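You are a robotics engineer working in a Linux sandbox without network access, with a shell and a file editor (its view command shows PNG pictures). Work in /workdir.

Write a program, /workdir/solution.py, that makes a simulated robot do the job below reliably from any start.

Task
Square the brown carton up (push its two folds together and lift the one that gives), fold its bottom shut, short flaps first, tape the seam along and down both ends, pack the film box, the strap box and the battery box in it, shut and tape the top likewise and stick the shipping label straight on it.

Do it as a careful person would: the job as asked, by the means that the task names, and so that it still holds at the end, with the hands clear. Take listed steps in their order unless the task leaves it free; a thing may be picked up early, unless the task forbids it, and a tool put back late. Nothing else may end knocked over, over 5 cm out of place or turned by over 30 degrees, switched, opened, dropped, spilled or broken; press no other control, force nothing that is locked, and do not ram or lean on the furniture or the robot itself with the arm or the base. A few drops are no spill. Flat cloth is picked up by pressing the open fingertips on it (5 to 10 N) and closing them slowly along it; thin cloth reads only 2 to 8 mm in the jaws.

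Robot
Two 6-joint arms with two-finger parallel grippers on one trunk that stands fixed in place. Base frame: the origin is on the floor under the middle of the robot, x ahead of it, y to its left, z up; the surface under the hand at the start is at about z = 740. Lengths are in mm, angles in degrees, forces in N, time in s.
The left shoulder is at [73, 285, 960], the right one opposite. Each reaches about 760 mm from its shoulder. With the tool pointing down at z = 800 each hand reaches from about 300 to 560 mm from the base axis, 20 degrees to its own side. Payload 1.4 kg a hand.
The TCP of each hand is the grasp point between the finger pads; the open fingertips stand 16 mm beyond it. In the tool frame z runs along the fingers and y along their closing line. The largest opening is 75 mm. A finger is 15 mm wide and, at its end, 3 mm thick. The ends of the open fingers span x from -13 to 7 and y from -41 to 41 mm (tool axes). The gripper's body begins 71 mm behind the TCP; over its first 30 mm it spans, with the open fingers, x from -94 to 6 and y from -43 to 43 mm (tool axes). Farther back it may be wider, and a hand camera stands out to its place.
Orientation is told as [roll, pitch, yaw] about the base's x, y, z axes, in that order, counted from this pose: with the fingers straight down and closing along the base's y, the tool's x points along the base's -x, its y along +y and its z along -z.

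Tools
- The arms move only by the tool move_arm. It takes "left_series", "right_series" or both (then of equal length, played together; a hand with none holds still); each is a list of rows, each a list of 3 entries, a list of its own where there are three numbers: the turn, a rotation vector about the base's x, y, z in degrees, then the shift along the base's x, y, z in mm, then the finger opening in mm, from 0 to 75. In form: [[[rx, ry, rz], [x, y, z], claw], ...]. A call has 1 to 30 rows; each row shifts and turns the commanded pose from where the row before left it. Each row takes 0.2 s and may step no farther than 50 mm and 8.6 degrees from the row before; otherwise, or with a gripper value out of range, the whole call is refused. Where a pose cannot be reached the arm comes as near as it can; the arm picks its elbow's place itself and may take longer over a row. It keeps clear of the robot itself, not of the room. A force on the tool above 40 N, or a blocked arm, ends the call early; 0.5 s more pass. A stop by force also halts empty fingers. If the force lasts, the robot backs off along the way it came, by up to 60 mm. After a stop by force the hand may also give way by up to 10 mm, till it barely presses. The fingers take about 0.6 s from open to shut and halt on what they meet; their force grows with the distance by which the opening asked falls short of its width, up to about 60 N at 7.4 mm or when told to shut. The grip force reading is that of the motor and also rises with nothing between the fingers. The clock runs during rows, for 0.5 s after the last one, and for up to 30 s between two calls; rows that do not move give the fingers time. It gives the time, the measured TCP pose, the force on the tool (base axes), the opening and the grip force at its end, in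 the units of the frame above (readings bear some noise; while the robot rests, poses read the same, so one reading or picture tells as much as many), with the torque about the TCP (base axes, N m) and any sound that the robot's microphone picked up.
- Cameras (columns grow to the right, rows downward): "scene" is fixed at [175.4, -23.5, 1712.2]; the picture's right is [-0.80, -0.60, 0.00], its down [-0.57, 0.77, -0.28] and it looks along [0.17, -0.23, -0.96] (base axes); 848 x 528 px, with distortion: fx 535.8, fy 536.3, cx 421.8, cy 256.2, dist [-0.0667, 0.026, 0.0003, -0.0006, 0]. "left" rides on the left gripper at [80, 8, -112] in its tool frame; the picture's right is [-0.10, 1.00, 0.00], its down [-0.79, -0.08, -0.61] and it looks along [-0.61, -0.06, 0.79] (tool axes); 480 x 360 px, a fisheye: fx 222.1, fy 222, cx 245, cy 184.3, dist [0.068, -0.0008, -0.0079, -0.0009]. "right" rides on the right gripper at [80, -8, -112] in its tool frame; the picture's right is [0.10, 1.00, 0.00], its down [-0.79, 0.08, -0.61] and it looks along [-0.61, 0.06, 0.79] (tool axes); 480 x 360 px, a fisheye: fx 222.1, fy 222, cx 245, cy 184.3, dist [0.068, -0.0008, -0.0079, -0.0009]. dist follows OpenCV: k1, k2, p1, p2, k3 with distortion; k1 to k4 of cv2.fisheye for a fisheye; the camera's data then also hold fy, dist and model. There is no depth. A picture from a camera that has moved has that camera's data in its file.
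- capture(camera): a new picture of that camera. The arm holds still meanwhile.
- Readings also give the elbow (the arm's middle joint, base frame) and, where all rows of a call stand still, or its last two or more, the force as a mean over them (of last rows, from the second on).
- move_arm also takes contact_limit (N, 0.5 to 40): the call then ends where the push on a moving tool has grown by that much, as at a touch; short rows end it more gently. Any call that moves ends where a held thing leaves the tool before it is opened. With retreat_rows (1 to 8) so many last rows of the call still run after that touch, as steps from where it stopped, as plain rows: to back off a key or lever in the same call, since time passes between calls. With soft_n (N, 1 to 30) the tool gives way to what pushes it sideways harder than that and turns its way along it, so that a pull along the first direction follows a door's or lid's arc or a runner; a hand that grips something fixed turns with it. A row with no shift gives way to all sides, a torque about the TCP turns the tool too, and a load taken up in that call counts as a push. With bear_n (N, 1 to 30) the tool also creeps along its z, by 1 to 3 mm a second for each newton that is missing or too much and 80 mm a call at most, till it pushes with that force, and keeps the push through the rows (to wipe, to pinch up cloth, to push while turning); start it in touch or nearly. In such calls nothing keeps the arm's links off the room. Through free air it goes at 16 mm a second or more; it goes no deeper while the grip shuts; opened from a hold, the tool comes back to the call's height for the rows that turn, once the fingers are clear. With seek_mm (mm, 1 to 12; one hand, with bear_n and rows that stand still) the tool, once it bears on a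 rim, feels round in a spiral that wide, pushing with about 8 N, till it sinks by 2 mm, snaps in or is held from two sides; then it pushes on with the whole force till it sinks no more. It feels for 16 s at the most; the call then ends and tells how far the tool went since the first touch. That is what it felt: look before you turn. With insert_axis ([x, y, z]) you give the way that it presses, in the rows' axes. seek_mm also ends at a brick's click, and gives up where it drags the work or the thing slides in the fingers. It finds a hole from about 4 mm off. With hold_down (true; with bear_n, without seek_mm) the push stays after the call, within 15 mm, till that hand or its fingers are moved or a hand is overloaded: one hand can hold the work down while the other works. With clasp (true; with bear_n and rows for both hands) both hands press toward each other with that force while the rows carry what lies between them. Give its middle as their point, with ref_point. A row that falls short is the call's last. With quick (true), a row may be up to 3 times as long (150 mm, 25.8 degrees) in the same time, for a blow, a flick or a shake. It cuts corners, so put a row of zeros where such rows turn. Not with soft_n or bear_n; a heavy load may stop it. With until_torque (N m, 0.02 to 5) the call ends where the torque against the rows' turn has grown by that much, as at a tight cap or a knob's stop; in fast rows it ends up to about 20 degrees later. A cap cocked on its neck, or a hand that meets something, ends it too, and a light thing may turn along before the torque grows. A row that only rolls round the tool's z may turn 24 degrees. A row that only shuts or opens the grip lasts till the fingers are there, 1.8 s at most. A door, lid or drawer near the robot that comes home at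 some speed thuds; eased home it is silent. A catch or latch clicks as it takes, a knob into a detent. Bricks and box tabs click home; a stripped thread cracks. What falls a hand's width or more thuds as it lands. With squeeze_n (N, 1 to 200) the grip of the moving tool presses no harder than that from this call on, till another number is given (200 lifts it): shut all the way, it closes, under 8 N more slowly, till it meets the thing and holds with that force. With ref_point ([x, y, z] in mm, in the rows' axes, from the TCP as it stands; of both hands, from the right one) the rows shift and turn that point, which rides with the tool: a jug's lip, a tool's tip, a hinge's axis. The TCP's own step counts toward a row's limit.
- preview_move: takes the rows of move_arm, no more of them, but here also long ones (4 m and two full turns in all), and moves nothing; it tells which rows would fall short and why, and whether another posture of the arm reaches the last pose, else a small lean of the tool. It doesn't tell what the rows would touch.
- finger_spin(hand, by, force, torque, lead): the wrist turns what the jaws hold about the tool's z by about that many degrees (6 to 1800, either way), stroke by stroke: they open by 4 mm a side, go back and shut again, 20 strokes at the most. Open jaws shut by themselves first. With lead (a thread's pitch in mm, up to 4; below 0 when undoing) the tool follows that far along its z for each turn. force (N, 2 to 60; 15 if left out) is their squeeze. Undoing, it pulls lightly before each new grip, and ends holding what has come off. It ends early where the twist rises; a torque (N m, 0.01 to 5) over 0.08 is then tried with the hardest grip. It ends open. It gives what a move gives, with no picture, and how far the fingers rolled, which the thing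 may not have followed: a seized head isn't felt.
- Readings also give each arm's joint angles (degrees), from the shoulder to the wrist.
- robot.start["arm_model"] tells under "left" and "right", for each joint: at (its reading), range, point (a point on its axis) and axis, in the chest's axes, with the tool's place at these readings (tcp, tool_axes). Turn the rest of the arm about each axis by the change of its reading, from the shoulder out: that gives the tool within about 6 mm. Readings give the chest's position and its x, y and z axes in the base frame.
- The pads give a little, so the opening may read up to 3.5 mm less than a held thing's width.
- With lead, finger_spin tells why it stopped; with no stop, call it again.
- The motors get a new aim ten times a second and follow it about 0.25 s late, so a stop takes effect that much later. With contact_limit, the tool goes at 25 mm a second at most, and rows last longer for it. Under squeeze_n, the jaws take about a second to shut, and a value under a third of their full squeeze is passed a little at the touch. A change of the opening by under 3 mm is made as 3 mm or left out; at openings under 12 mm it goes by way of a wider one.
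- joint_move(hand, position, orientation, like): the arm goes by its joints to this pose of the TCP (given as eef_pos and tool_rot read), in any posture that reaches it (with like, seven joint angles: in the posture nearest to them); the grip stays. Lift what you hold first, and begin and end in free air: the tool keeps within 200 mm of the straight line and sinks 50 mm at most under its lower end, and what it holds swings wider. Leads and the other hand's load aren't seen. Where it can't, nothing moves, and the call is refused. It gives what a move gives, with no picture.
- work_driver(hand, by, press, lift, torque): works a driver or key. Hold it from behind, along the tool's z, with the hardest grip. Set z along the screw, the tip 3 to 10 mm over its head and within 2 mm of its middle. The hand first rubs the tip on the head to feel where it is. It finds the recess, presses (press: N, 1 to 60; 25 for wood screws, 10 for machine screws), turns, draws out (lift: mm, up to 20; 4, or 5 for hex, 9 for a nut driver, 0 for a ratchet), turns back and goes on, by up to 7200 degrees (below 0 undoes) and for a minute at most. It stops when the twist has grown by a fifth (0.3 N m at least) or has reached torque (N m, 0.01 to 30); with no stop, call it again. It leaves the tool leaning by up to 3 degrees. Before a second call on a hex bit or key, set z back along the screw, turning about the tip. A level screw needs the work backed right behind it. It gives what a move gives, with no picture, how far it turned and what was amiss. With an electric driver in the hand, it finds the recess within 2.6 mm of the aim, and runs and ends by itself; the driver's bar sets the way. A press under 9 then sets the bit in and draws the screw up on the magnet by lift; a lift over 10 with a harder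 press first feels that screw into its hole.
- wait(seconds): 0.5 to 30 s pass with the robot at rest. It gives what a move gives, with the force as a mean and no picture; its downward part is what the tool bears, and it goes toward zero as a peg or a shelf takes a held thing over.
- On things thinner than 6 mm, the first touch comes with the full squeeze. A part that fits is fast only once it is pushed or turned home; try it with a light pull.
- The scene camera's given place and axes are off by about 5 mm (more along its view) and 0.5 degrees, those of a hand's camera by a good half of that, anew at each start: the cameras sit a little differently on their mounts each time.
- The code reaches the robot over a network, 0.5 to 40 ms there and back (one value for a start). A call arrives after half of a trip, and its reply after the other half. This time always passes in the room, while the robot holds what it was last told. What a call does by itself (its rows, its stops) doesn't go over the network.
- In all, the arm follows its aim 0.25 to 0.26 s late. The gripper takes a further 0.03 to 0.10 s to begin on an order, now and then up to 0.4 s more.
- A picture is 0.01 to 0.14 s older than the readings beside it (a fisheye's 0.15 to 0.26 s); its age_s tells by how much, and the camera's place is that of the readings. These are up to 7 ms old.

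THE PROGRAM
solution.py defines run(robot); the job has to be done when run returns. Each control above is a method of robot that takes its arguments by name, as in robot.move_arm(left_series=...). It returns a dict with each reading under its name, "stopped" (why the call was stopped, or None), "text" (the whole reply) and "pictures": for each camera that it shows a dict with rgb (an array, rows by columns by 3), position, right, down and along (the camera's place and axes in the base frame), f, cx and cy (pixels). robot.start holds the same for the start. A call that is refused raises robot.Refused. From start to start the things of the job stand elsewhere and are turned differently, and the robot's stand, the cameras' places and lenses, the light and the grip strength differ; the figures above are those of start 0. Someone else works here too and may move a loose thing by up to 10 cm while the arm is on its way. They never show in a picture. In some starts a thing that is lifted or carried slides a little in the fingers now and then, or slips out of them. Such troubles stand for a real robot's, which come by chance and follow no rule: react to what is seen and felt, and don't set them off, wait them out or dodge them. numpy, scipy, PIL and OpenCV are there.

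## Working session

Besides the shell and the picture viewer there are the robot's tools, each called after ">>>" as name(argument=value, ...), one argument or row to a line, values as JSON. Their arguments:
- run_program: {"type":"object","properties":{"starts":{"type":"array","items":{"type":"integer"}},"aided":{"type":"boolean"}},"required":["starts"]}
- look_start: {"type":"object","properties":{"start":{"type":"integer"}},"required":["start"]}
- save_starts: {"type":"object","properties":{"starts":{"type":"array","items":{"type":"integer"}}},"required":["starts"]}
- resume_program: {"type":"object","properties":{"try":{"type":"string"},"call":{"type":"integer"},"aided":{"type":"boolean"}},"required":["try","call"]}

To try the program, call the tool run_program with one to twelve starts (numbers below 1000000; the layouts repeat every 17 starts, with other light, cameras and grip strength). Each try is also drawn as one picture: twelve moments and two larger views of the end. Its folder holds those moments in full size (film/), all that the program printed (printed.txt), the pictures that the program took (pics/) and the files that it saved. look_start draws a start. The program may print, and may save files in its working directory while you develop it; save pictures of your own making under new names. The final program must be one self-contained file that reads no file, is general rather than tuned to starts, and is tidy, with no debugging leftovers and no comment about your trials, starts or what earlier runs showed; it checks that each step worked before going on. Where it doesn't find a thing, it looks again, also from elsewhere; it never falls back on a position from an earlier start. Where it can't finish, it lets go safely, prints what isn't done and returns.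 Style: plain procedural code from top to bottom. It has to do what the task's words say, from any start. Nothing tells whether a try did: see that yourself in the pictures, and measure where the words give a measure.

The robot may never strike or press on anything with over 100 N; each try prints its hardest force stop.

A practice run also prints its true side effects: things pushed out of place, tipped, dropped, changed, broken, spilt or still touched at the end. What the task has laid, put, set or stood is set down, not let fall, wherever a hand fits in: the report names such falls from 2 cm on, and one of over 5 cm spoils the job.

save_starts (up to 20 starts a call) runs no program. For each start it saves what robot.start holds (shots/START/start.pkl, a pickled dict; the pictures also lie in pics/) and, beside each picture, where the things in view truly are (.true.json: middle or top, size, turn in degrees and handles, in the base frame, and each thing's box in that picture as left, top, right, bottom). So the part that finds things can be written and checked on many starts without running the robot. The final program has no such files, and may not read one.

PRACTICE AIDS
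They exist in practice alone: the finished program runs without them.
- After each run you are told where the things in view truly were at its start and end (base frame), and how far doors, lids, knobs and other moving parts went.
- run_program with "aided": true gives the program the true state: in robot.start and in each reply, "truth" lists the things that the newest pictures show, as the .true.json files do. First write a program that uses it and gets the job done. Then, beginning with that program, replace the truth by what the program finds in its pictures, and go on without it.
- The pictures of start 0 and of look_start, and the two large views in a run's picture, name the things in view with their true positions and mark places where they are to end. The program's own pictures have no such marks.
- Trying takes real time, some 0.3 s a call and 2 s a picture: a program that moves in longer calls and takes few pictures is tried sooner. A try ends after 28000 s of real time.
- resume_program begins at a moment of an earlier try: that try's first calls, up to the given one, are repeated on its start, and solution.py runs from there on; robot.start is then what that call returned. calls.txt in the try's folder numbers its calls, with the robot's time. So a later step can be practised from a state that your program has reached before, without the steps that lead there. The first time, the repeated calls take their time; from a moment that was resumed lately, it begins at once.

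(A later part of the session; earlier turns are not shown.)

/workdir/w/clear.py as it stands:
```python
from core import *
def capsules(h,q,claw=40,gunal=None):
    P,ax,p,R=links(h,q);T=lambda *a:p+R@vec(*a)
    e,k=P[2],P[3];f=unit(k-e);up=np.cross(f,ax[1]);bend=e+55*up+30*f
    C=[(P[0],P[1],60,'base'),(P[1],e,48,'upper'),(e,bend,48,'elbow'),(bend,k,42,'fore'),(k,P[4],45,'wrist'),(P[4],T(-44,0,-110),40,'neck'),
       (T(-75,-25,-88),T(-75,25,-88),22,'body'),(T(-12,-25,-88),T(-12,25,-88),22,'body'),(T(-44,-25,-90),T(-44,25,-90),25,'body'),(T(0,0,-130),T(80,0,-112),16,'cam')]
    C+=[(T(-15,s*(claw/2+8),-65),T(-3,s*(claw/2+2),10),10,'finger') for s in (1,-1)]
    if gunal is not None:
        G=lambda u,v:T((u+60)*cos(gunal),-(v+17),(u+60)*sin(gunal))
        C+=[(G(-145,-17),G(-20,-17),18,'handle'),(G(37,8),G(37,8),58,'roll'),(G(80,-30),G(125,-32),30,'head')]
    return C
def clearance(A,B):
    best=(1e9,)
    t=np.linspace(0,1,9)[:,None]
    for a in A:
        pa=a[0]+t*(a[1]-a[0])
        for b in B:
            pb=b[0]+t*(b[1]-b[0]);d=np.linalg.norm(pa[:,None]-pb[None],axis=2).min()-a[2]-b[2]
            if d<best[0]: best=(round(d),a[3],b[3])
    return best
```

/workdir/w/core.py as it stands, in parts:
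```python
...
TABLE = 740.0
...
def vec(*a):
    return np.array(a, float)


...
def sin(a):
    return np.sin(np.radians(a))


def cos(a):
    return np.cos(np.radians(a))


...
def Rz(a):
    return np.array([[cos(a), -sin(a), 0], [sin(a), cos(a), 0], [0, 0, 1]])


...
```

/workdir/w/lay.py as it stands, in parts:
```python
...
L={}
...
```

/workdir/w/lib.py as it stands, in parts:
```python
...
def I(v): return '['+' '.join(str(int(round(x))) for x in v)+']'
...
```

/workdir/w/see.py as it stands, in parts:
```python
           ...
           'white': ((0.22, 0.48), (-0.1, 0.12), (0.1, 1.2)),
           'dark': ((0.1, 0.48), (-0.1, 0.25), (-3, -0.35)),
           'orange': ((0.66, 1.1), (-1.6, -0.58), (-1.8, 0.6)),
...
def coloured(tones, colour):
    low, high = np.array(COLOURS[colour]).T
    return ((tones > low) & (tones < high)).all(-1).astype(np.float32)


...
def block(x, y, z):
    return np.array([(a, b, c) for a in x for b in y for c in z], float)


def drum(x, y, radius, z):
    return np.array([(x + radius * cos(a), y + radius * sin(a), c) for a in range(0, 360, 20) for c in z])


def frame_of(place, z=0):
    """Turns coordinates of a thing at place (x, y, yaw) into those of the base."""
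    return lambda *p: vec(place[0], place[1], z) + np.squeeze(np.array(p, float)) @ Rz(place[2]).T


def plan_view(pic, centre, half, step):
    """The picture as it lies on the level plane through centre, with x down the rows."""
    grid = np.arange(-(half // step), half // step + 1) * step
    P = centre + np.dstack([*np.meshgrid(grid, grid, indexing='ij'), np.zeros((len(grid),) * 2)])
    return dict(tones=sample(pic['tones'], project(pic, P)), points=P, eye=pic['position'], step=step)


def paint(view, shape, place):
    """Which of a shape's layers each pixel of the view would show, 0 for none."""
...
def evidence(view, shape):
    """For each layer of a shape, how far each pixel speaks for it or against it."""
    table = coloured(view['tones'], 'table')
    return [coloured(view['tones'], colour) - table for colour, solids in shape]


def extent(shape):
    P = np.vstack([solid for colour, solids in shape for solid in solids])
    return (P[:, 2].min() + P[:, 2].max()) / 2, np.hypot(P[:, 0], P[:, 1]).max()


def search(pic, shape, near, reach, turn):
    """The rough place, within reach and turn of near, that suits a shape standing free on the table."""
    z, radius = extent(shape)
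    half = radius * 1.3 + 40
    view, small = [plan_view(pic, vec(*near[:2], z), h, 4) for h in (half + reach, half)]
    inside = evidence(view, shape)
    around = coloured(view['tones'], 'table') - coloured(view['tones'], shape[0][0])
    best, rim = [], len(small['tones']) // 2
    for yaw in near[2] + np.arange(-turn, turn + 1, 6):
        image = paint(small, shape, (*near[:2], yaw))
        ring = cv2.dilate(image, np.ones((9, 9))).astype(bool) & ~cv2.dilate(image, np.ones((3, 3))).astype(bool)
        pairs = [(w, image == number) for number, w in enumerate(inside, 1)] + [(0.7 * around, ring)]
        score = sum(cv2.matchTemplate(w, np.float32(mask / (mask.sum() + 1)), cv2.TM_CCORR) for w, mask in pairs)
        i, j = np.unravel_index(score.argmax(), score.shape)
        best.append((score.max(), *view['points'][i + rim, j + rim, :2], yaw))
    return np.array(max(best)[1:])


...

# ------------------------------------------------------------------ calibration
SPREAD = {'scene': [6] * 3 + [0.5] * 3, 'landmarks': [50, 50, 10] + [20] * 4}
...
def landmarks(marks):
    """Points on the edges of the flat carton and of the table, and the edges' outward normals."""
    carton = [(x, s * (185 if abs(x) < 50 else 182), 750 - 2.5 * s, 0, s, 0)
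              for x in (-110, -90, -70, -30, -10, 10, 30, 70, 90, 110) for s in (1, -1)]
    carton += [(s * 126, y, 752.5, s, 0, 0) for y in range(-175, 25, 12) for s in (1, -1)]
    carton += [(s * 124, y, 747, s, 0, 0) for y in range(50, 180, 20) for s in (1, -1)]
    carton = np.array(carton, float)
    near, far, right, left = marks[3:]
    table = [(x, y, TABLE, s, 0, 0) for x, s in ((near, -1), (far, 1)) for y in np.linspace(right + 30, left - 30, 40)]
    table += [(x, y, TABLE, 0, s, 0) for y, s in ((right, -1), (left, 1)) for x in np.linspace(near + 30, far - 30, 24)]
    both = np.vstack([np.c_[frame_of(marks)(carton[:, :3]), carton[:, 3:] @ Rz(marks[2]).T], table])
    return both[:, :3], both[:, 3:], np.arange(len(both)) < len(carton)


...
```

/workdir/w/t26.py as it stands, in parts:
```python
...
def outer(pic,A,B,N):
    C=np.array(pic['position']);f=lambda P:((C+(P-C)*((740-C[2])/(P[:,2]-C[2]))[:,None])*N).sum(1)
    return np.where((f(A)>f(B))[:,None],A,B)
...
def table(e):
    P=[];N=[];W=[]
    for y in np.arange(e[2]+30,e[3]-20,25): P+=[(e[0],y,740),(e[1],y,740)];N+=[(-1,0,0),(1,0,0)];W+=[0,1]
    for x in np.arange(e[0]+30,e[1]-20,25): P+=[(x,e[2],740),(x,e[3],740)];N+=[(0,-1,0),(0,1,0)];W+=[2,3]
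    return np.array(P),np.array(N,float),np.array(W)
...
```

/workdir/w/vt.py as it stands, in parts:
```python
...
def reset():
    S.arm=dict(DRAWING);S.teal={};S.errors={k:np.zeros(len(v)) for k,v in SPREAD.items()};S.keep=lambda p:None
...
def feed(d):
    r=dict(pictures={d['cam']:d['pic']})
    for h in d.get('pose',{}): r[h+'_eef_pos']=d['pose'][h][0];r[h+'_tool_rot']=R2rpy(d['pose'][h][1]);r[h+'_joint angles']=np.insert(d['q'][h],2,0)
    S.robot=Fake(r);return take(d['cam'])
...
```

```bash
cd /workdir; cat w/st.py
```

```text
from dev import *
# ---------------- tape gun
GUN_LEAN=15
def gun_point(u,v,ug=-60):
    return vec((u-ug)*cos(GUN_LEAN),-(v+17),(u-ug)*sin(GUN_LEAN))
ROLLER=gun_point(138,-48)
def gripR(yaw):
    u=Rz(yaw)@vec(1,0,0);return frame(-UP*cos(GUN_LEAN)+u*sin(GUN_LEAN),x=u)
def takegun(g,yaw=10):
    p=vec(g[0],g[1],769)+Rz(yaw)@vec(-60,-17,0)
    d=next(d for d in range(0,40) if min(ik('right',p+vec(0,0,k),gripR(yaw+d))[1] for k in (0,70))>1.5)
    R=gripR(yaw+d);print('turn',d);S.gun=(p,R)
    move(swing=True,speed=40,turn=8,right=at(p+110*UP,R,claw=75))
    move(speed=15,right=at(p,R),rest=1);show('right')
    grip(4,right=0);grip(3,right=0);show('right')
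    S.load['right']=(5,gun_point(18,-3))
    move(speed=15,right=at(p+130*UP,R),rest=1);show('right')
def gunR(t,psi):
    u=-(cos(psi)*t+sin(psi)*UP);v=-sin(psi)*t+cos(psi)*UP;w=np.cross(u,v)
    return frame(-w*cos(GUN_LEAN)+u*sin(GUN_LEAN),x=u)
def gun(P,t,psi,F=(0,0,0)): return at(P,gunR(t,psi),ROLLER,F)
def showgun(tag=''):
    p,R=pose('right');u=R@vec(cos(GUN_LEAN),0,sin(GUN_LEAN));v=-R[:,1]
    print(tag,f"t={S.reply['time']:.1f} roller",I(p+R@ROLLER),'psi',round(atan(-u[2],v[2])),'F',I(force('right')),'T',S.reply['right_torque'],'w',width('right'),I(joints('right')),[l for l in S.reply['text'].split('\n') if 'sound' in l or 'hear' in l])
from clear import capsules,clearance
def gap(): return clearance(capsules('left',joints('left'),width('left')),capsules('right',joints('right'),22,GUN_LEAN))
def arch(W,zt,right):
    """left-hand pose on the carton that keeps farthest from the right arm"""
    RC=capsules('right',ik('right',*right[:2])[0],22,GUN_LEAN);best=[]
    for lean in (20,30,40,50):
      for head in (-70,-50,-30):
        for x,y in ((0,40),(-40,50),(-50,85)):
            R=rpy(0,-lean,head);w=[ik('left',*tip(W(x,y,dz),R)[:2]) for dz in(0,40)]
            if min(k[1] for k in w)>5: best.append((clearance(capsules('left',w[0][0],0),RC),lean,head,x,y))
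    print('arch',max(best));return max(best)[1:]
def putgun():
    p,R=S.gun
    move(swing=True,right=at(p+130*UP,R))
    move(speed=15,right=at(p+15*UP,R),rest=1)
    S.load['right']=None
    move(speed=8,right=at(p,R),rest=1);show('right')
    grip(3,right=60)
    move(speed=20,right=at(p+120*UP,R))
def claspR(h,yaw,a,beta):
    return Rz(yaw)@Ry(a)@frame(vec(0,-SIDE[h]*cos(beta),-sin(beta)),x=(-1,0,0))
def quarter(c,yaw,c2,yaw2,F=7,span=88):
    """c, c2: middle of the end walls before and after"""
    path=[]
    for k in range(9):
        t=k/8;p=c+(c2-c)*t;a=span*t
        low=(126*cos(a)+79*sin(a)) if c[2]>840 else 79*cos(a)+53*sin(a)
        if k: p[2]=TABLE+low+(22 if k<8 else 12)
        path.append((p,yaw+(yaw2-yaw)*t,a))
    def T(h,p,yaw,a,b,out=0,F=0):
        e=Rz(yaw)@vec(0,SIDE[h],0)
        return tip(p+(114+out)*e,claspR(h,yaw,a,b),-F*e,0)
    hold={}
    for h in HANDS:
        m,b,a0=max((min(margin(h,T(h,p,y,a0+a,b)) for p,y,a in path[::2]),b,a0) for b in (45,50,55,60) for a0 in range(-80,-50,2))
        hold[h]=(b,a0);print(h,round(m),b,a0)
    def both(p,yaw,a,out=0,F=0): return {h:T(h,p,yaw,hold[h][1]+a,hold[h][0],out,F) for h in HANDS}
    move(swing=True,**both(c+130*UP,yaw,15,50))
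    move(speed=20,**both(c,yaw,0,30));move(speed=8,rest=2,**both(c,yaw,0,0,F));show();shot('clasp')
    for part in (path[1:5],path[5:]):
        W=[both(*w,0,F) for w in part]
        move(speed=15,turn=4,**{h:[w[h] for w in W] for h in HANDS});show();shot('turn');ang()
    move(speed=6,rest=1,**both(c2-3*UP,yaw2,span,0,F));show()
    move(speed=8,rest=1,**both(c2,yaw2,span,25))
    move(speed=20,**both(c2+40*UP,yaw2,span-30,60));shot('stood');ang()
# ---------------- boxes
SIZE={'film box':vec(114,56,38),'strap box':vec(100,50,40),'battery box':vec(76,48,30)}
HAND=np.array([(x,y,z,r) for x,y,z,r in [(-3,39,8,6),(-3,-39,8,6),(-15,39,-25,10),(-15,-39,-25,10),(80,0,-112,20),(40,0,-122,8),(-44,0,-130,40),(-44,0,-166,45)]+[(x,y,-88,18) for x in (-78,-44,-10) for y in (-27,27)]],float)
def column(h,way,blocks):
    low=(way[0]+60*UP,way[1]);top=raised(h,low)
    return min(room(h,w,blocks) for w in (way,low,between(low,top,.25),between(low,top,.5)))
def room(h,way,blocks):
    p,R=way[:2];q,m=ik(h,p,R);P=np.vstack([p+HAND[:,:3]@R.T,links(h,q)[0][3]]);r=np.r_[HAND[:,3],48]
    d=[100.]
    for c,yaw,size in blocks:
        L=abs((P-vec(c[0],c[1],TABLE+size[2]/2))@Rz(yaw))-size/2
        d.append((np.linalg.norm(np.maximum(L,0),axis=1)-r).min())
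    return min(min(d),2*m+6)
def boxgrasp(c,yaw,size,lean=0,off=0,roll=0,up=0,claw=None):
    """the camera is on the side of the box's direction yaw; lean>0 points the fingers away from the camera"""
    u=Rz(yaw)@vec(1,0,0)
    return at(vec(c[0],c[1],TABLE+size[2]-3+up)+off*u,turned(u*roll)@frame(-UP*cos(lean)-u*sin(lean),x=u),claw=claw)
def pick(h,c,yaw,size,*how):
    G=lambda up,claw=None:boxgrasp(c,yaw,size,*how,up,claw)
    travel(**{h:G(60,75)});move(speed=15,rest=1,**{h:G(0)});show(h)
    grip(3,**{h:size[1]-12});show(h)
    move(speed=15,**{h:G(50)})
def boxes():
    return {n:(vec(*S.truth[n]['centre']),S.truth[n]['yaw']) for n in SIZE if n in S.truth}
def free(c2,y2,size,blocks):
    P=vec(c2[0],c2[1],0)+np.array([[a*size[0]/2,b*size[1]/2,0] for a in(-1,-.5,0,.5,1) for b in(-1,0,1)])@Rz(y2).T
    return min(np.linalg.norm(np.maximum(abs((P-vec(k[0],k[1],0))@Rz(ky))-s/2,0),axis=1).min() for k,ky,s in blocks)
def plan(name,B,fixed,xmin):
    size=SIZE[name];c,yaw=B[name];off=22 if name=='battery box' else 0
    blocks=fixed+[(*B[n],SIZE[n]) for n in B if n!=name]
    def score(h,c,yaw,*how):
        w=boxgrasp(c,yaw,size,*how);m=room(h,w,blocks);return m if m<5 else column(h,w,blocks)
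    direct=lambda c,yaw:max((min(score('right',c,y,0,off,r),30)-abs(r)/3,y,r) for y in (yaw,yaw+180) for r in (-12,0,12))
    m,y,r=direct(c,yaw)
    if m>=10: return 'direct',round(m),y,0,off,r
    m,h,y,*how=max((min(score(h,c,y,lean,o,r),25)-abs(lean)/10-abs(o)/10-abs(r)/3,h,y,lean,o,r) for h in HANDS for y in (yaw,yaw+180) for lean in (-30,-15,0,15,30,40,50) for o in (0,size[0]/2-18) for r in (-20,-10,0,10,20))
    spots=[(x,yy,y2) for x in range(xmin,560,25) for yy in range(-150,200,25) for y2 in range(0,360,30) if 250<np.hypot(x-60,yy+300)<540 and np.hypot(x-60,yy-300*SIDE[h])<650 and free((x,yy),y2,size,blocks)>20]
    m2,x,yy,y2=max([(min(score(h,(x,yy),y2,*how[:2],0),max(score('right',(x,yy),y2+k,0,off,0) for k in(0,180))),x,yy,y2) for x,yy,y2 in spots]+[(-99,0,0,0)])
    return 'carry',round(m),h,y,*how,round(m2),x,yy,y2
def fetch(name,B,fixed,xmin=400):
    size=SIZE[name]
    for k in range(3):
        P=plan(name,B,fixed,xmin);print(name,P);c,yaw=B[name]
        if P[0]=='direct': return pick('right',c,P[2],size,*P[3:])
        _,_,h,y,lean,off,roll,_,x,yy,y2=P
        pick(h,c,y,size,lean,off,roll)
        G=lambda up,claw=None:boxgrasp((x,yy),y2,size,lean,off,0,up,claw)
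        travel(**{h:G(50)});move(speed=12,rest=1,**{h:G(-2)});show(h)
        grip(2,**{h:75});move(speed=20,**{h:G(60)});B[name]=(vec(x,yy,0),y2)
        park(h);snap()
        if not S.dry: B.update({n:v for n,v in boxes().items() if n in B})
        print(B[name])
def pack(name,c,yaw):
    size=SIZE[name];Z=Rz(yaw);W=lambda x,y,z:vec(c[0],c[1],0)+Z@vec(x,y,z)
    if name=='battery box':
        R=rpy(0,0,yaw);z=788+size[2]-3
        ways=[at(W(-38,2,975),R),at(W(-38,2,z+30),R),at(W(-33,4,z-1),R)]
    else:
        s=1 if name=='film box' else -1;z=748+size[2]-3+7
        R=lambda roll:Z@Ry(-s*roll)@rpy(0,0,90)
        ways=[at(W(0,-12,975),R(0)),at(W(15*s,-12,850),R(6)),at(W(30*s,-6,822),R(12)),at(W(38*s,2,815),R(14)),at(W(38*s,2,z-1),R(14))]
    ways[0]=eased('right',ways[0]);travel(right=ways[0]);shot('over')
    move(speed=10,rest=1,right=ways[1:]);show('right');shot('in');ang()
    grip(2,right=size[1]+10)
    move(speed=15,right=ways[-2::-1]);snap();truth(name);ang()
# ---------------- flaps
def foldshort(c,yaw,zh,deep=45):
    Z=Rz(yaw)
    def T(y,z,lean):
        return {h:tip(c*[1,1,0]+Z@vec(-10,SIDE[h]*(110-y),zh+z),rpy(-SIDE[h]*lean,-20,yaw),side=-SIDE[h]*39,claw=75) for h in HANDS}
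    def path(*ps): 
        P=[T(*p) for p in ps];return {h:[p[h] for p in P] for h in HANDS}
    travel(**T(-30,100,25));show()
    move(speed=15,**path((-25,55,25)));show();shot('a')
    move(speed=12,**path((20,48,25),(38,22,20),(38,0,15),(35,-35,12)));show();snap();ang()
    if deep: move(speed=8,**path((8,-deep,10)))
    wait(6);show();shot('b');ang()
    move(speed=15,**path((35,-30,12),(38,10,15),(20,50,20),(-10,100,25)));shot('c');ang()
def foldlong(c,yaw,zh):
    Z=Rz(yaw);o=c*[1,1,0]
    def T(a,N=0,up=0):
        W={}
        for h,side,y,head,dip in (('left',-1,45,-35,np.interp(a,(15,50),(-12,3))),('right',1,-70,42,np.interp(a,(15,50),(15,12)))):
            s=np.interp(a,(0,85),(45,20) if h=='left' else (25,25))
            e=vec(side*(77-75*sin(a)),y,zh+75*cos(a)+4*sin(a)+up)
            W[h]=at(o+Z@e,rpy(0,dip-90,yaw+head),(7,0,16-s),(0,0,-N*(.6 if h=='left' else 1)),0)
        return W
    travel(height=zh+140,**T(0,up=60))
    move(speed=15,**T(-3,up=10));show();shot('a')
    for a,N in ((0,3),(20,6),(40,8),(60,8),(80,8)):
        move(speed=8,**T(a,N),rest=1);show();snap();ang(a)
    wait(6);shot('b');ang()
    move(speed=12,**T(60,2));move(speed=12,**T(45,up=15));move(**T(45,up=80));shot('c');ang()
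def fold1(c,yaw,zh):
    Z=Rz(yaw);o=vec(c[0],c[1],zh);W=lambda x,y,z:o+Z@vec(x,y,z)
    def T(h,y,z,lean,claw=75,N=0): return tip(W(-10,SIDE[h]*(110-y),z-4),rpy(-SIDE[h]*lean,-20,yaw),-N*UP,claw,side=-SIDE[h]*(claw/2+2))
    def both(*ps): return {h:[T(h,*p) for p in ps] for h in HANDS}
    travel(height=zh+150,**{h:T(h,-30,100,25) for h in HANDS})
    move(speed=15,**both((-25,55,25)))
    move(speed=12,**both((20,48,25),(38,22,20),(38,0,15),(35,-35,12)));show();snap();ang()
    move(speed=8,rest=2,options=dict(squeeze_n=16),**both((32,-36,10,50,2),(22,-34,8,20,2)));wait(6);show();shot('b');ang()
    move(speed=15,options=dict(squeeze_n=200),**both((35,-30,12,60),(38,10,15),(20,50,20),(-10,110,25)));shot('c');ang()
def fingertip(h):
    p,R=pose(h);return p+16*R[:,2]
def pressflap(h,hinge,inward,R,backstop=None):
    extra=0
    for a in (15,35,55,75,90):
        n,e=cos(a)*inward-sin(a)*UP,sin(a)*inward+cos(a)*UP
        p=hinge+52*e-(8-a/15)*n
        for k in range(3):
            F=(2.5+a/20+extra)*(n+0.2*e)
            move(speed=10,rest=1,**{h:tip(p,R,F)},**(backstop(F) if backstop else {}))
            lag=(p-fingertip(h))@n;print(h,a,extra,'lag',round(lag),'r',round((fingertip(h)-hinge)@e))
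            if lag<7 or a==90: break
            extra+=1.5
        extra=max(0,extra-1)
    snap();ang()
def fold2(c,yaw,zh):
    Z=Rz(yaw);o=vec(c[0],c[1],zh);W=lambda x,y,z:o+Z@vec(x+8,y,z);X=Z[:,0]
    RR=Z@Ry(-20)@Rx(33)@rpy(0,0,62);RN=rpy(0,-52,yaw-22)
    travel(height=zh+150,left=tip(W(-130,15,-25),RN,claw=0),right=tip(W(115,0,52),RR,claw=0))
    move(speed=10,rest=1,left=tip(W(-87,15,-25),RN));show();shot('d');ang()
    pressflap('right',W(77,0,0),-X,RR,lambda F:dict(left=tip(W(-87,15,-25),RN,-0.6*(F@X)*X)));show();print(gap0());shot('e')
    move(speed=15,left=[tip(W(-110,30,-15),RN),tip(W(-110,50,54),RN)])
    pressflap('left',W(-77,50,0),X,RN)
    wait(5);show();print(gap0());shot('g');ang()
    move(speed=15,left=[tip(W(-45,50,35),RN),tip(W(-65,60,110),RN)],right=[tip(W(45,0,35),RR),tip(W(55,-10,110),RR)]);park();shot('h');ang()
def gap0(): return clearance(capsules('left',joints('left'),width('left')),capsules('right',joints('right'),width('right')))
def flapway(c,yaw,zh,s,a,out=0,N=0,claw=None,beta=24):
    Q=Rz(yaw)@Ry(-s*a)
    R=Q@frame((0,-cos(beta),-sin(beta)),x=(0,sin(beta),-cos(beta)))
    return at(vec(c[0],c[1],zh)+Rz(yaw)@vec(s*77,0,0)+Q@vec(0,98,60)-out*R[:,2],R,push=-N*UP,claw=claw)
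def crease(c,yaw,zh,s,top=80):
    F=lambda *a,**k:flapway(c,yaw,zh,s,*a,**k)
    travel(height=zh+150,left=F(0,60,claw=60))
    move(speed=15,rest=1,left=F(0));show('left');shot('at')
    grip(3,left=0);show('left');ang()
    for a in (30,60,top):
        move(speed=15,turn=5,left=F(a,N=2+a/25));show('left');snap();ang(a)
    wait(6);shot('down');ang()
    move(speed=15,turn=5,left=F(50,N=1))
    grip(2,left=25);move(speed=20,left=F(50,60));shot('out');ang()
def strip(c,yaw,zt):
    Z=Rz(yaw);W=lambda x,y,z:vec(c[0],c[1],zt)+Z@vec(x+2,y,z);t=Z[:,1]
    RL=rpy(0,-46,yaw-78)
    travel(height=zt+120,left=tip(W(0,75,75),RL,claw=75))
    move(speed=8,left=[tip(W(0,75,50),RL),tip(W(0,75,25),RL,-6*UP,70),tip(W(0,75,8),RL,-9*UP,62)],rest=2);show('left');shot('hold');ang()
    move(swing=True,right=gun(W(0,-190,60),t,100))
    move(speed=15,right=gun(W(0,-150,-40),t,108));showgun()
    move(speed=8,right=[gun(W(0,-126,-43),t,108),gun(W(0,-126,-43),t,108,6*t)],rest=2);showgun()
    move(speed=8,right=gun(W(0,-126,-10),t,105,6*t+UP));showgun()
    move(speed=8,right=[gun(W(0,-122,10),t,100,3*t+UP),gun(W(0,-112,20),t,95,t+UP)],rest=1);showgun()
    move(speed=8,right=gun(W(0,-100,12),t,90,t-4*UP));showgun()
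    move(speed=8,right=gun(W(0,35,12.5),t,90,t-5*UP),rest=1);showgun();print(gap());shot('a');ang()
    move(speed=12,right=[gun(W(0,35,14),t,118,-3*UP),gun(W(0,20,60),t,120),gun(W(0,-150,110),t,105)]);showgun()
    move(speed=15,left=tip(W(0,85,75),RL,claw=75));park('left');shot('b');ang()
def spin(c,yaw,zt,half,lever,c2,by=90):
    def both(k,out=0,up=0):
        Z=Rz(yaw-by*k);o=vec(*(c[:2]+(c2[:2]-c[:2])*k),zt-35+up);e=Z@vec(half+out,-lever,0)
        return dict(left=tip(o-e,rpy(0,-40,-42-30*k),claw=0),right=eased('right',at(o+e,Z@DOWN,(7,0,16),claw=0)))
    travel(height=zt+100,**both(0,25,70))
    W=[both(0,25)]+[both(k/6) for k in range(7)]
    move(speed=12,rest=1,**{h:[w[h] for w in W] for h in HANDS});show();print(gap0());shot('spun');ang()
    W=[both(1,25),both(1,25,80)]
    move(speed=15,**{h:[w[h] for w in W] for h in HANDS})
```

```bash
cd /workdir; cat solution.py; echo ------; cat w/dev.py; echo -----; cat w/vt.py; echo ----; cat w/t27.py; echo ----; cat w/t29.py; echo; cat w/last.sh; cat w/mont.py; cat w/lay.py; cat w/dry.py; cat w/clear.py
```

```text
import sys; sys.path.insert(0,'/workdir/w')
from st import *
D=[]
def rec(tag,cam):
    r=S.robot.capture(camera=cam)
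    D.append(dict(tag=tag,cam=cam,pic=r['pictures'][cam],truth=r.get('truth'),pose={h:pose(h) for h in HANDS},q={h:joints(h) for h in HANDS},drag=dict(S.drag)))
def run(robot):
    init(robot);D.clear();D.append(robot.start)
    P=dict(left=at((150,560,1030),rpy(0,-20,65),claw=0),right=at((150,-560,1030),rpy(0,-20,-65),claw=0))
    travel(**P);rec('park','scene');snap()
    c=S.truth['brown carton inside'];Z=Rz(c['yaw']+90);c=vec(*c['top'][:2],745)+Z@vec(45,-75,0)
    K=np.array([c+Z@vec(a,b,0) for a in(-125,125) for b in(-185,185)])
    rng=np.random.default_rng(1)
    for h in HANDS:
        n=0;W=[]
        for it in range(200000):
            p=vec(rng.uniform(300,540),c[1]+rng.uniform(-150,350),rng.uniform(860,1000));R=Rz(rng.uniform(-180,180))@Ry(rng.uniform(0,55))@Rz(rng.uniform(-180,180))@DOWN
            q,m=ik(h,p,R)
            if m<6 or links(h,q)[0][3:,0].min()<240 or (p+R@vec(80,0,-112))[0]<230: continue
            s=SIDE[h];A=R@np.array([[-.1*s,1,0],[-.79,-.08*s,-.61],[-.61,-.06*s,.79]]).T;C=p+R@vec(80,8*s,-112)
            uv=project(dict(position=C,right=A[:,0],down=A[:,1],along=A[:,2],model='fisheye',dist=[.068,0,-.008,0],f=222,fy=222,cx=240,cy=180),K)
            if (abs(uv-(240,150))<(215,135)).all() and np.linalg.norm(uv-(240,180),axis=1).max()<235: W.append((q,p,R))
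            if len(W)==13: break
        print(h,len(W))
        for q,p,R in sorted(W,key=lambda w:w[0][5]):
            try: travel(height=940,**{h:at(p,R)});move(rest=3,**{h:at(p,R)})
            except S.robot.Refused as e: print(e);take_reading(h);continue
            rec(n,h);show(h)
        travel(**{h:P[h]})
    pickle.dump(D,open('D.pkl','wb'))
------
from core_old import *
import pickle,os,sys,time
from lib import project,rays,onplane,topview,crop,I
np.set_printoptions(precision=1,suppress=True,linewidth=200)
ST='/workdir/w/st2/'
os.makedirs(ST,exist_ok=True)
def _key(): return [S.reply['time'],S.reply['left_eef_pos'][0],S.reply['right_eef_pos'][1]]
DRY=False
def save():
    if not DRY: pickle.dump({k:v for k,v in S.__dict__.items() if k not in('robot','reply','hook','k','first','dry')},open(ST+'%s_%s_%s.pkl'%tuple(_key()),'wb'))
def init(robot):
    sys.stdout=open('log.txt','w',buffering=1)
    start_arms(robot);S.hook=save;S.dry=DRY;S.k=0;S.truth={t['name']:t for t in robot.start.get('truth',[])};S.look=vec(450,-150,850)
    if S.reply['time']>0:
        d,_,f=min((np.abs((np.array([float(x) for x in f[:-4].split('_')])-_key())*[2,1,1]).max(),-os.path.getmtime(ST+f),f) for f in os.listdir(ST))
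        if d<3: S.__dict__.update(pickle.load(open(ST+f,'rb')))
        else: print('NO STATE',d)
def force(h): return np.array(S.reply[h+'_wrist_force'])
def show(*hs,tag=''):
    for h in hs or HANDS:
        p,R=pose(h);a=S.aim[h]
        print(f"{tag} t={S.reply['time']:.1f} {h[0]} tip{I(p+16*R[:,2])} err{I(p+16*R[:,2]-a[0]-16*a[1][:,2])} {I(turn_of(R@a[1].T))} F{I(force(h))} w{width(h)} q{I(joints(h))}")
def snap(cam='scene'):
    r=S.robot.capture(camera=cam);S.truth={t['name']:t for t in r.get('truth',[])}
    if not DRY and not getattr(S,'first',None) is S.robot:
        S.first=S.robot;pickle.dump(dict(start=S.robot.start,truth=r.get('truth',[]),pic=r['pictures'][cam]),open('/workdir/w/laststart.pkl','wb'));os.system('cp /workdir/w/laststart.pkl /workdir/w/starts/%d.pkl'%S.robot.start['time'])
    return r['pictures'][cam]
def shot(name,r=250,cam='scene',c=None):
    S.k+=1;name=f's{S.k:02d}_{name}';pic=snap(cam)
    if cam=='scene': crop(pic,S.look if c is None else c,r,name)
    else: cv2.imwrite(name+'.png',cv2.resize(pic['rgb'][:,:,::-1],(400,300),interpolation=cv2.INTER_AREA))
    return pic
def truth(*keys):
    for n,t in sorted(S.truth.items()):
        if any(k in n for k in keys): print('   ',n.replace('brown carton','C'),*[f'{k[0]}={t[k]}' for k in('centre','yaw','tilt','now','foot_top_z') if k in t])
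def ang(tag=''):
    s=''
    for n,t in sorted(S.truth.items()):
        if 'now' in t and (abs(t['now'])>1): s+=' '+''.join(w[:2] for w in n.split()[2:])+f"={t['now']:.0f}"
    t=S.truth.get('brown carton')
    print('   ang',tag,s,(I(t['centre']),t['yaw'],t['tilt']) if t else '')
def walls():
    """centre and yaw of the carton from the truth"""
    T={n[13:]:t for n,t in S.truth.items() if n.startswith('brown carton')}
    for a,b in (('left wall','right wall'),('left bottom flap','right bottom flap'),('left top flap','right top flap')):
        if a in T and b in T:
            if 'wall' in a: l,r=vec(*T[a]['centre']),vec(*T[b]['centre'])
            else: l,r=vec(*T[a]['pivot']),vec(*T[b]['pivot'])
            d=l-r;d*=np.sign(d[1]);c=(l+r)/2;yaw=atan(-d[0],d[1]);print('carton',I(c),round(yaw))
            return c,yaw
    print('no walls')
PARK=dict(left=at((260,480,1020),rpy(0,-20,40)),right=at((220,-560,1020),rpy(0,-20,-55)))
def park(*hs): travel(**{h:PARK[h] for h in hs or HANDS})
-----
"""offline helpers: feed recorded pictures through see.take"""
import sys,pickle,json,glob,time;sys.path.insert(0,'/workdir/w')
from see import *
import see
from lib import R2rpy,I,loadpic
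np.set_printoptions(precision=1,suppress=True,linewidth=200)
def reset():
    S.arm=dict(DRAWING);S.teal={};S.errors={k:np.zeros(len(v)) for k,v in SPREAD.items()};S.keep=lambda p:None
class Fake:
    def __init__(s,r): s.r=r
    def capture(s,camera): return s.r
def feed(d):
    r=dict(pictures={d['cam']:d['pic']})
    for h in d.get('pose',{}): r[h+'_eef_pos']=d['pose'][h][0];r[h+'_tool_rot']=R2rpy(d['pose'][h][1]);r[h+'_joint angles']=np.insert(d['q'][h],2,0)
    S.robot=Fake(r);return take(d['cam'])
def overlay(pic,shape,place,im=None,col=(0,0,255)):
    im=pic['rgb'][:,:,::-1].copy() if im is None else im
    for c,solids in shape:
        for s in solids:
            H=cv2.convexHull((project(pic,frame_of(place)(s))*16).astype(np.int32));cv2.polylines(im,[H],True,col,1,cv2.LINE_AA,4)
    return im
----
from vt import *
M=pickle.load(open('/workdir/w/M.pkl','rb'));rng=np.random.default_rng(0)
for s in (21,25,33):
    D=pickle.load(open(f'/workdir/runs/071_start{s}/D.pkl','rb'));Ms=[m for m in M if m['s']==s]
    for sub in (range(13),(0,4,8,12),(1,3,6,9,11),(2,5,7,10)):
        reset();P=[feed(d) for d in D[1:]]
        if len(sub)==13: print('teal',np.std([np.median(p['tones'][coloured(p['tones'],'table')>0],0)+0 for p in P[1:14]],0)*100)
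        t=time.time();b,q,bad=locate(P[0],SHAPES['flat carton'],vec(430,-230,0),250,48);e=table_edges(P[0]);t1=time.time()-t
        now,mad,n=calibrate([P[0]]+[P[1+k] for k in sub]+[P[14+k] for k in sub],np.r_[b,e])
        # frame shift against the truth
        m=Ms[0];dc=now[:2]-m['c'][:2];E=[]
        for p,m in zip(P[1:],Ms):
            pic=placed(p,S.errors[p['camera']]);Q=pic['axes']@(np.array([m['pic'][k] for k in('right','down','along')]))
            tcp=pic['position']+Q@(m['p']-m['pic']['position']);E.append(np.r_[tcp-m['p']-m['x'][:3]-vec(*dc,0),turn_of(Q@turned(m['x'][3:]).T)])
        print(s,len(sub),'b',b,round(q,2),'->',now,'mad %.2f'%mad,min(n),'shift',dc,'rms',np.sqrt(np.mean(np.square(E),0)),'t %.1f %.1f'%(t1,time.time()-t))
----
from vt import *
from lay import L
GUN={0:(364,-666),2:(464,-666),9:(364,-516),10:(564,-616),12:(414,-666),15:(564,-516),4:(414,-466),8:(514,-566),16:(464,-516)}
ims=[]
for s in (17,19,26,27,29,32,21,25,33):
    D=pickle.load(open(glob.glob(f'/workdir/runs/07[01]_start{s}/D.pkl')[0],'rb'));reset();pic=feed(D[0] if 'pic' in D[0] else D[1]);T=L[s%17];im=None;o=[]
    c=T['brown carton inside'];tr={'flat carton':np.r_[(vec(*c['top'])+Rz(c['yaw']+90)@vec(45,-75,0))[:2],c['yaw']+90],'tape gun':vec(*GUN[s%17],10),'label':vec(*T['shipping label']['centre'][:2],T['shipping label']['yaw']+90)}
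    for n in BOXES: tr[n]=vec(*T[n]['centre'][:2],T[n]['yaw'])
    t=time.time()
    for n,v in tr.items():
        p,q,bad=locate(pic,SHAPES[n],vec(480,-200,0),550,90 if n in BOXES else 180);e=p-v
        e[2]=(e[2]+90)%180-90 if n in BOXES or n=='flat carton' else (e[2]+180)%360-180
        o.append(f'{n[:4]}{I(e)} {q:.2f}/{bad:.2f}');im=overlay(pic,SHAPES[n],p,im,(0,255,255))
    print(s,*o,'%.1fs'%(time.time()-t))
    u,v=project(pic,vec(450,-200,760));ims.append(cv2.getRectSubPix(im,(700,420),(float(u),float(v))))
cv2.imwrite('a.png',np.vstack([np.hstack([ims[8],ims[6]])]))

#!/bin/bash
# usage: last.sh [cols scale glob...]
d=$(ls -d /workdir/runs/* | tail -1); echo $d; cut -c1-${W:-230} $d/log.txt | tail -${N:-80}
if [ -n "$1" ]; then rm -f /workdir/w/a.png; c=$1; s=$2; shift 2; cd $d; python3 /workdir/w/mont.py /workdir/w/a.png $c $s $(ls $@); fi
import sys,cv2,numpy as np
def mont(files,out,cols=3,scale=1.0):
    ims=[cv2.imread(f) for f in files]
    ims=[cv2.resize(i,None,fx=scale,fy=scale,interpolation=cv2.INTER_CUBIC if scale>1 else cv2.INTER_AREA) for i in ims]
    h=max(i.shape[0] for i in ims);w=max(i.shape[1] for i in ims)
    rows=(len(ims)+cols-1)//cols
    M=np.zeros((rows*h,cols*w,3),np.uint8)
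    for k,i in enumerate(ims):
        M[k//cols*h:k//cols*h+i.shape[0],k%cols*w:k%cols*w+i.shape[1]]=i
        cv2.putText(M,files[k][-28:],(k%cols*w+3,k//cols*h+14),0,0.45,(0,255,255),1)
    cv2.imwrite(out,M)
if __name__=='__main__':
    mont(sys.argv[4:],sys.argv[1],int(sys.argv[2]),float(sys.argv[3]))
import json,glob,numpy as np
L={}
for s in range(17):
    T={}
    for f in sorted(glob.glob(f'/workdir/shots/{s}/pics/*.true.json')):
        for t in json.load(open(f))['things']: T[t['name']]=t
    L[s]=T
if __name__=='__main__':
    for s,T in L.items():
        g=lambda n:(*map(int,T[n].get('centre',T[n].get('top'))[:2]),int(T[n]['yaw'])) if n in T else None
        print(s,*[f"{k}{g(n)}" for k,n in (('C','brown carton inside'),('F','film box'),('S','strap box'),('B','battery box'),('L','label feeder'),('G','red tape gun'))])
"""dry run of solution.py on an ideal robot: finds crashes and unreachable poses. usage: dry.py [run_dir for start state]"""
import sys,os,pickle,runpy,glob,json;sys.path.insert(0,'/workdir/w')
import dev;from dev import *
from lib import R2rpy,loadpic
os.makedirs('/tmp/dry',exist_ok=True);os.chdir('/tmp/dry')
st=pickle.load(open('/workdir/w/starts/%s.pkl'%sys.argv[1] if len(sys.argv)>1 else '/workdir/w/laststart.pkl','rb'))
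class Robot:
    Refused=ValueError
    def __init__(s): s.start=st['start'];s.r=dict(s.start);s.P=None;s.rows=0
    def rep(s): return dict(s.r,stopped=None,text='',truth=st['truth'])
    def move_arm(s,**k):
        for h in HANDS:
            if h+'_series' in k:
                rows=k[h+'_series'];assert 0<len(rows)<=30
                for a,b,c in rows: assert np.linalg.norm(a)<=8.6 and np.linalg.norm(b)<=50 and 0<=c<=75,(a,b,c)
                p,R=S.aim[h][:2];q=ik(h,p,R)[0];s.r[h+'_eef_pos']=p.tolist();s.r[h+'_tool_rot']=R2rpy(R).tolist();s.r[h+'_width']=rows[-1][2];s.r[h+'_joint angles']=np.insert(q,2,0).tolist()
        s.r['time']+=.5+.2*len(rows);return s.rep()
    def wait(s,seconds): return s.rep()
    def capture(s,camera): return dict(s.rep(),pictures={camera:st['pic']})
dev.save=lambda:None;dev.DRY=True
out=sys.stdout
try: runpy.run_path('/workdir/solution.py')['run'](Robot())
finally: sys.stdout=out;os.system("grep -E 'UNREACH|NO STATE' log.txt | head -20")
print('dry ok')
from core import *
def capsules(h,q,claw=40,gunal=None):
    P,ax,p,R=links(h,q);T=lambda *a:p+R@vec(*a)
    e,k=P[2],P[3];f=unit(k-e);up=np.cross(f,ax[1]);bend=e+55*up+30*f
    C=[(P[0],P[1],60,'base'),(P[1],e,48,'upper'),(e,bend,48,'elbow'),(bend,k,42,'fore'),(k,P[4],45,'wrist'),(P[4],T(-44,0,-110),40,'neck'),
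       (T(-75,-25,-88),T(-75,25,-88),22,'body'),(T(-12,-25,-88),T(-12,25,-88),22,'body'),(T(-44,-25,-90),T(-44,25,-90),25,'body'),(T(0,0,-130),T(80,0,-112),16,'cam')]
    C+=[(T(-15,s*(claw/2+8),-65),T(-3,s*(claw/2+2),10),10,'finger') for s in (1,-1)]
    if gunal is not None:
        G=lambda u,v:T((u+60)*cos(gunal),-(v+17),(u+60)*sin(gunal))
        C+=[(G(-145,-17),G(-20,-17),18,'handle'),(G(37,8),G(37,8),58,'roll'),(G(80,-30),G(125,-32),30,'head')]
    return C
def clearance(A,B):
    best=(1e9,)
    t=np.linspace(0,1,9)[:,None]
    for a in A:
        pa=a[0]+t*(a[1]-a[0])
        for b in B:
            pb=b[0]+t*(b[1]-b[0]);d=np.linalg.norm(pa[:,None]-pb[None],axis=2).min()-a[2]-b[2]
            if d<best[0]: best=(round(d),a[3],b[3])
    return best
```

```bash
cd /workdir; ls runs/069*; cat runs/069*/solution.py 2>/dev/null | head -60; sed -n 1,12p runs/069*/calls.txt | cut -c1-200; python3 w/lay.py
```

```text
calls.txt
film
film.png
log.txt
pics
printed.txt
s01_a.png
s02_b.png
s03_c.png
s04_press.png
s05_open.png
s06_out.png
s07_away.png
s08_wiped.png
solution.py
import sys; sys.path.insert(0,'/workdir/w')
from st import *
def lab(tag):
    shot(tag,r=130);print(tag,S.truth.get('shipping label'));show('left')
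def run(robot):
    init(robot);snap()
    Z=Rz(-90);T=vec(445+32,-205,848);e=T-Z@vec(57,0,0);R=rpy(0,-62,-90)@Rz(90);S.look=T
    move(speed=6,rest=1,left=tip(e+Z@vec(8,0,35),R));lab('a')
    move(speed=6,rest=1,left=tip(e+Z@vec(0,0,12),R));lab('b');shot('c',cam='left')
    RR=rpy(0,-15,20)
    travel(height=930,right=tip(T+Z@vec(20,0,40),RR,claw=0))
    move(speed=8,rest=2,right=tip(T+Z@vec(20,0,0),RR,-5*UP));show('right');lab('press')
    grip(3,left=14);lab('open')
    move(speed=8,rest=1,left=tip(e+Z@vec(-45,0,20),R));lab('out')
    move(speed=20,rest=1,left=tip(e+Z@vec(-100,0,90),R));lab('away')
    move(speed=10,rest=1,right=[tip(T+Z@vec(-50,0,0),RR,-5*UP),tip(T+Z@vec(50,0,0),RR,-5*UP),tip(T+Z@vec(50,0,60),RR)]);park();lab('wiped');ang()
1 1.9 s move_arm
2 3.8 s move_arm
3 5.9 s move_arm
4 7.2 s move_arm
5 7.2 s capture
6 9.8 s move_arm
7 11.7 s move_arm
8 14.0 s move_arm
9 17.3 s move_arm
10 19.0 s move_arm
11 21.3 s move_arm
12 23.2 s move_arm
0 C(276, -274, -66) F(485, -88, 177) S(314, -70, 33) B(304, 76, 45) L(516, 72, -116) GNone
1 C(447, -258, -110) F(607, -103, -176) S(463, -73, 5) B(518, 119, 5) LNone GNone
2 C(405, -255, -90) F(575, -94, 159) S(371, -16, -1) B(455, 103, -18) L(581, 50, -90) GNone
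3 C(413, -163, -97) F(540, 37, -99) S(375, 62, 147) B(533, 206, 91) LNone GNone
4 C(385, -94, -87) F(505, 111, 12) S(359, 144, 35) B(299, 252, -76) L(528, 310, -73) GNone
5 C(316, -230, -78) F(563, -100, -13) S(355, -21, -143) B(267, 148, -52) L(521, 151, -104) G(414, -616, 10)
6 C(355, -205, -90) F(585, -34, -140) S(379, -10, -82) B(251, 42, 142) L(531, 100, -90) G(414, -616, 10)
7 C(346, -141, -86) F(529, 60, 175) S(367, 78, 55) B(363, 308, 100) L(525, 237, -72) GNone
8 C(430, -156, -91) F(542, 49, -7) S(399, 57, -156) B(361, 163, -52) L(555, 211, -103) GNone
9 C(245, -83, -90) F(482, 106, 173) S(348, 175, 11) B(359, 276, -166) L(485, 224, -96) GNone
10 C(502, -240, -102) F(609, -36, 20) S(468, -23, 150) B(440, 110, 75) LNone GNone
11 C(400, -152, -58) F(347, 106, 178) S(571, 90, -21) B(434, 312, 160) L(594, 246, -67) G(464, -516, 10)
12 C(345, -283, -107) F(430, -77, -96) S(286, -63, 106) B(329, 142, -158) L(554, 50, -89) GNone
13 C(534, -248, -114) F(681, -52, -22) S(413, -71, -21) B(387, 47, 114) L(537, 128, -69) GNone
14 C(229, -120, -89) F(427, 43, -26) S(277, 97, -101) B(266, 263, 172) L(451, 252, -116) GNone
15 C(466, -91, -99) F(684, 59, 25) S(438, 132, -30) B(488, 291, -56) L(676, 196, -80) GNone
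16 C(348, -61, -90) F(590, 92, 1) S(390, 107, -8) B(395, 232, 62) L(562, 227, -56) GNone
```

```bash
cd /workdir/w; python3 - <<'E'
s=open('see.py').read()
s=s.replace("'dark': ((0.1, 0.48), (-0.1, 0.25), (-3, -0.35))","'dark': ((0.1, 0.48), (-0.1, 0.25), (-3, -0.12))")
a=s.index("def search(");b=s.index("# ------------------------------------------------------------------ calibration")
new='''def ring(image, gap, breadth):
    near, far = [cv2.dilate(image, np.ones((2 * n + 1,) * 2)) > 0 for n in (gap, gap + breadth)]
    return far & ~near


def search(pic, shape, near, reach, turn):
    """The rough place, within reach and turn of near, that suits a shape standing free on the table."""
    z, radius = extent(shape)
    half = radius * 1.3 + 60
    view, small = [plan_view(pic, vec(*near[:2], z), h, 4) for h in (half + reach, half)]
    inside = evidence(view, shape)
    around = coloured(view['tones'], 'table') - coloured(view['tones'], shape[-1][0])
    best, rim = [], len(small['tones']) // 2
    for yaw in near[2] + np.arange(-turn, turn + 1, 6):
        image = paint(small, shape, (*near[:2], yaw))
        pairs = [(w, image == number) for number, w in enumerate(inside, 1)] + [(0.7 * around, ring(image, 1, 3))]
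        score = sum(cv2.matchTemplate(w, np.float32(mask / (mask.sum() + 1)), cv2.TM_CCORR) for w, mask in pairs)
        i, j = np.unravel_index(score.argmax(), score.shape)
        best.append((score.max(), *view['points'][i + rim, j + rim, :2], yaw))
    return np.array(max(best)[1:])


def fit(pic, shape, place):
    """The best place near the given one, and how well it suits: 1 if the shape has its colours all over,
    less where bare table shows within its outline or its colour goes on outside."""
    z, radius = extent(shape)
    view = plan_view(pic, vec(*place[:2], z), radius * 1.5 + 70, 1 + radius // 120 * 0.5)
    weights = evidence(view, shape)

    def shown(p):
        image = paint(view, shape, p)
        return np.concatenate([w[image == number] for number, w in enumerate(weights, 1)])

    ways = [np.array(w) * (1, 1, 60 / radius) for w in np.vstack([np.eye(3), -np.eye(3)])]
    score = shown(place).sum()
    for step in (8, 4, 2, 1):
        for _ in range(12):
            better, p = max(((shown(place + step * w).sum(), place + step * w) for w in ways), key=lambda t: t[0])
            if better <= score:
                break
            score, place = better, p
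    within = shown(place)
    spilt = np.sum(weights[-1][ring(paint(view, shape, place), 0, 20)] > 0)
    return place, (within.sum() - spilt) / (len(within) + 1)


def locate(pic, shape, near, reach=110, turn=30):
    return fit(pic, shape, search(pic, shape, near, reach, turn))


def lying_carton(angle):
    """The open tube on its side, its side walls at that angle to the table."""
    low = [block((-126, 126), (y,), (743,)) for y in (-113, 113)]
    high = [edge + vec(0, -154 * cos(angle), 5 + 150 * sin(angle)) for edge in low]
    return [('brown', [np.vstack(wall) for wall in (low, high, (low[0], high[0]), (low[1], high[1]))])]


def standing_carton(hinge, long=0, short=0, angle=90):
    """The carton on end, with its upper flaps folded in by so many degrees."""
    solids = [block((-78, 78), (-113, 113), (TABLE, hinge))]
    for s in (1, -1):
        solids.append(np.vstack([block((s * (78 - r * sin(long)),), (-111, 111), (hinge + r * cos(long),)) for r in (0, 75)]))
        solids.append(np.vstack([block((-74, 74), (s * (113 - r * sin(short)),), (hinge + r * cos(short),)) for r in (0, 72)]))
    skew = np.array([[sin(angle), -cos(angle), 0], [0, 1, 0], [0, 0, 1]])
    return [('brown', [solid @ skew for solid in solids])]


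BOXES = {'film box': ('green', vec(114, 56, 38)), 'strap box': ('cream', vec(100, 50, 40)),
         'battery box': ('blue', vec(76, 48, 30))}
SHAPES = {name: [(colour, [block(*np.outer(size[:2], (-0.5, 0.5)), (TABLE, TABLE + size[2]))])]
          for name, (colour, size) in BOXES.items()}
SHAPES['tape gun'] = [('orange', [drum(37, 8, 54, (745, 793))]),
                      ('red', [drum(37, 8, 35, (796,)), block((-150, -26), (-29, -5), (754, 784))])]
SHAPES['label'] = [('dark', [block((-34, 85), (-60, 60), (TABLE, 813))]),
                   ('white', [block((-57, 57), (-38, 38), (815,))])]
FLAT_CARTON = [('brown', [block((-125, 125), (-258, 108), (745, 751))])]


'''
s=s[:a]+new+s[b:]
s=s.replace("frame_of(marks)(carton[:, :3])","frame_of(marks)(carton[:, :3] - vec(0, 75, 0))")
s=s.replace("""    return (P[:, 2].min() + P[:, 2].max()) / 2, np.hypot(P[:, 0], P[:, 1]).max()""","""    return (P[:, 2].min() + P[:, 2].max()) / 2, np.hypot(P[:, 0], P[:, 1]).max()""")
open('see.py','w').write(s)
E
cat > t29.py <<'E'
from vt import *
from lay import L
GUN={0:(364,-666),2:(464,-666),9:(364,-516),10:(564,-616),12:(414,-666),15:(564,-516),4:(414,-466),8:(514,-566),16:(464,-516)}
SH=dict(SHAPES,flat=FLAT_CARTON)
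for s in (17,19,26,27,29,32,21,25,33):
    D=pickle.load(open(glob.glob(f'/workdir/runs/07[01]_start{s}/D.pkl')[0],'rb'));reset();pic=feed(D[0] if 'pic' in D[0] else D[1]);T=L[s%17];im=None;o=[]
    c=T['brown carton inside'];tr={'flat':np.r_[(vec(*c['top'])+Rz(c['yaw']+90)@vec(45,0,0))[:2],c['yaw']+90],'tape gun':vec(*GUN[s%17],10),'label':vec(*T['shipping label']['centre'][:2],T['shipping label']['yaw']+90)}
    for n in BOXES: tr[n]=vec(*T[n]['centre'][:2],T[n]['yaw'])
    t=time.time()
    for n,v in tr.items():
        p,q=locate(pic,SH[n],vec(480,-200,0),550,90 if n in BOXES else 48 if n=='flat' else 180);e=p-v
        e[2]=(e[2]+90)%180-90 if n in BOXES else (e[2]+180)%360-180
        o.append(f'{n[:4]}{I(e)} {q:.2f}')
    print(s,*o,'%.1fs'%(time.time()-t))
E
python3 t29.py
```

```text
17 flat[-4 -5 0] 0.98 tape[-2 -10 1] 0.82 labe[-3 1 0] 0.87 film[-1 -4 2] 0.85 stra[-4 -2 0] 0.94 batt[-6 -1 2] 0.76 1.0s
19 flat[2 3 0] 0.97 tape[3 9 1] 0.77 labe[-1 2 1] 0.82 film[1 4 -1] 0.85 stra[3 1 0] 0.94 batt[2 2 1] 0.79 1.0s
26 flat[0 -6 0] 0.98 tape[-2 -6 1] 0.81 labe[0 -6 0] 0.83 film[0 -4 -2] 0.80 stra[1 -5 -1] 0.91 batt[0 -4 0] 0.79 1.0s
27 flat[-6 -7 0] 0.97 tape[-6 -4 1] 0.80 labe[-5 -8 0] 0.84 film[-4 -8 0] 0.87 stra[-4 -7 -1] 0.95 batt[-4 -7 1] 0.82 1.0s
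29 flat[-14 -3 -1] 0.58 tape[-14 -2 -1] 0.70 labe[-13 -10 -4] 0.54 film[-12 -7 -2] 0.57 stra[262 161 74] 0.87 batt[235 -130 11] 0.00 0.9s
32 flat[4 1 0] 0.97 tape[4 5 1] 0.77 labe[3 0 -1] 0.79 film[4 3 1] 0.79 stra[5 2 0] 0.89 batt[5 2 -1] 0.69 1.0s
21 flat[6 -6 0] 0.98 tape[7 -6 1] 0.82 labe[6 -3 1] 0.87 film[7 -6 2] 0.85 stra[6 -4 -1] 0.96 batt[5 -3 0] 0.77 0.9s
25 flat[-3 -4 0] 0.98 tape[-2 -5 1] 0.82 labe[-3 -2 0] 0.85 film[-3 -4 2] 0.87 stra[-3 -3 1] 0.96 batt[-3 -2 1] 0.80 0.9s
33 flat[3 3 0] 0.96 tape[21 -15 44] 0.56 labe[6 3 -1] 0.67 film[4 5 -3] 0.81 stra[6 4 -1] 0.60 batt[5 5 4] 0.68 1.0s
```

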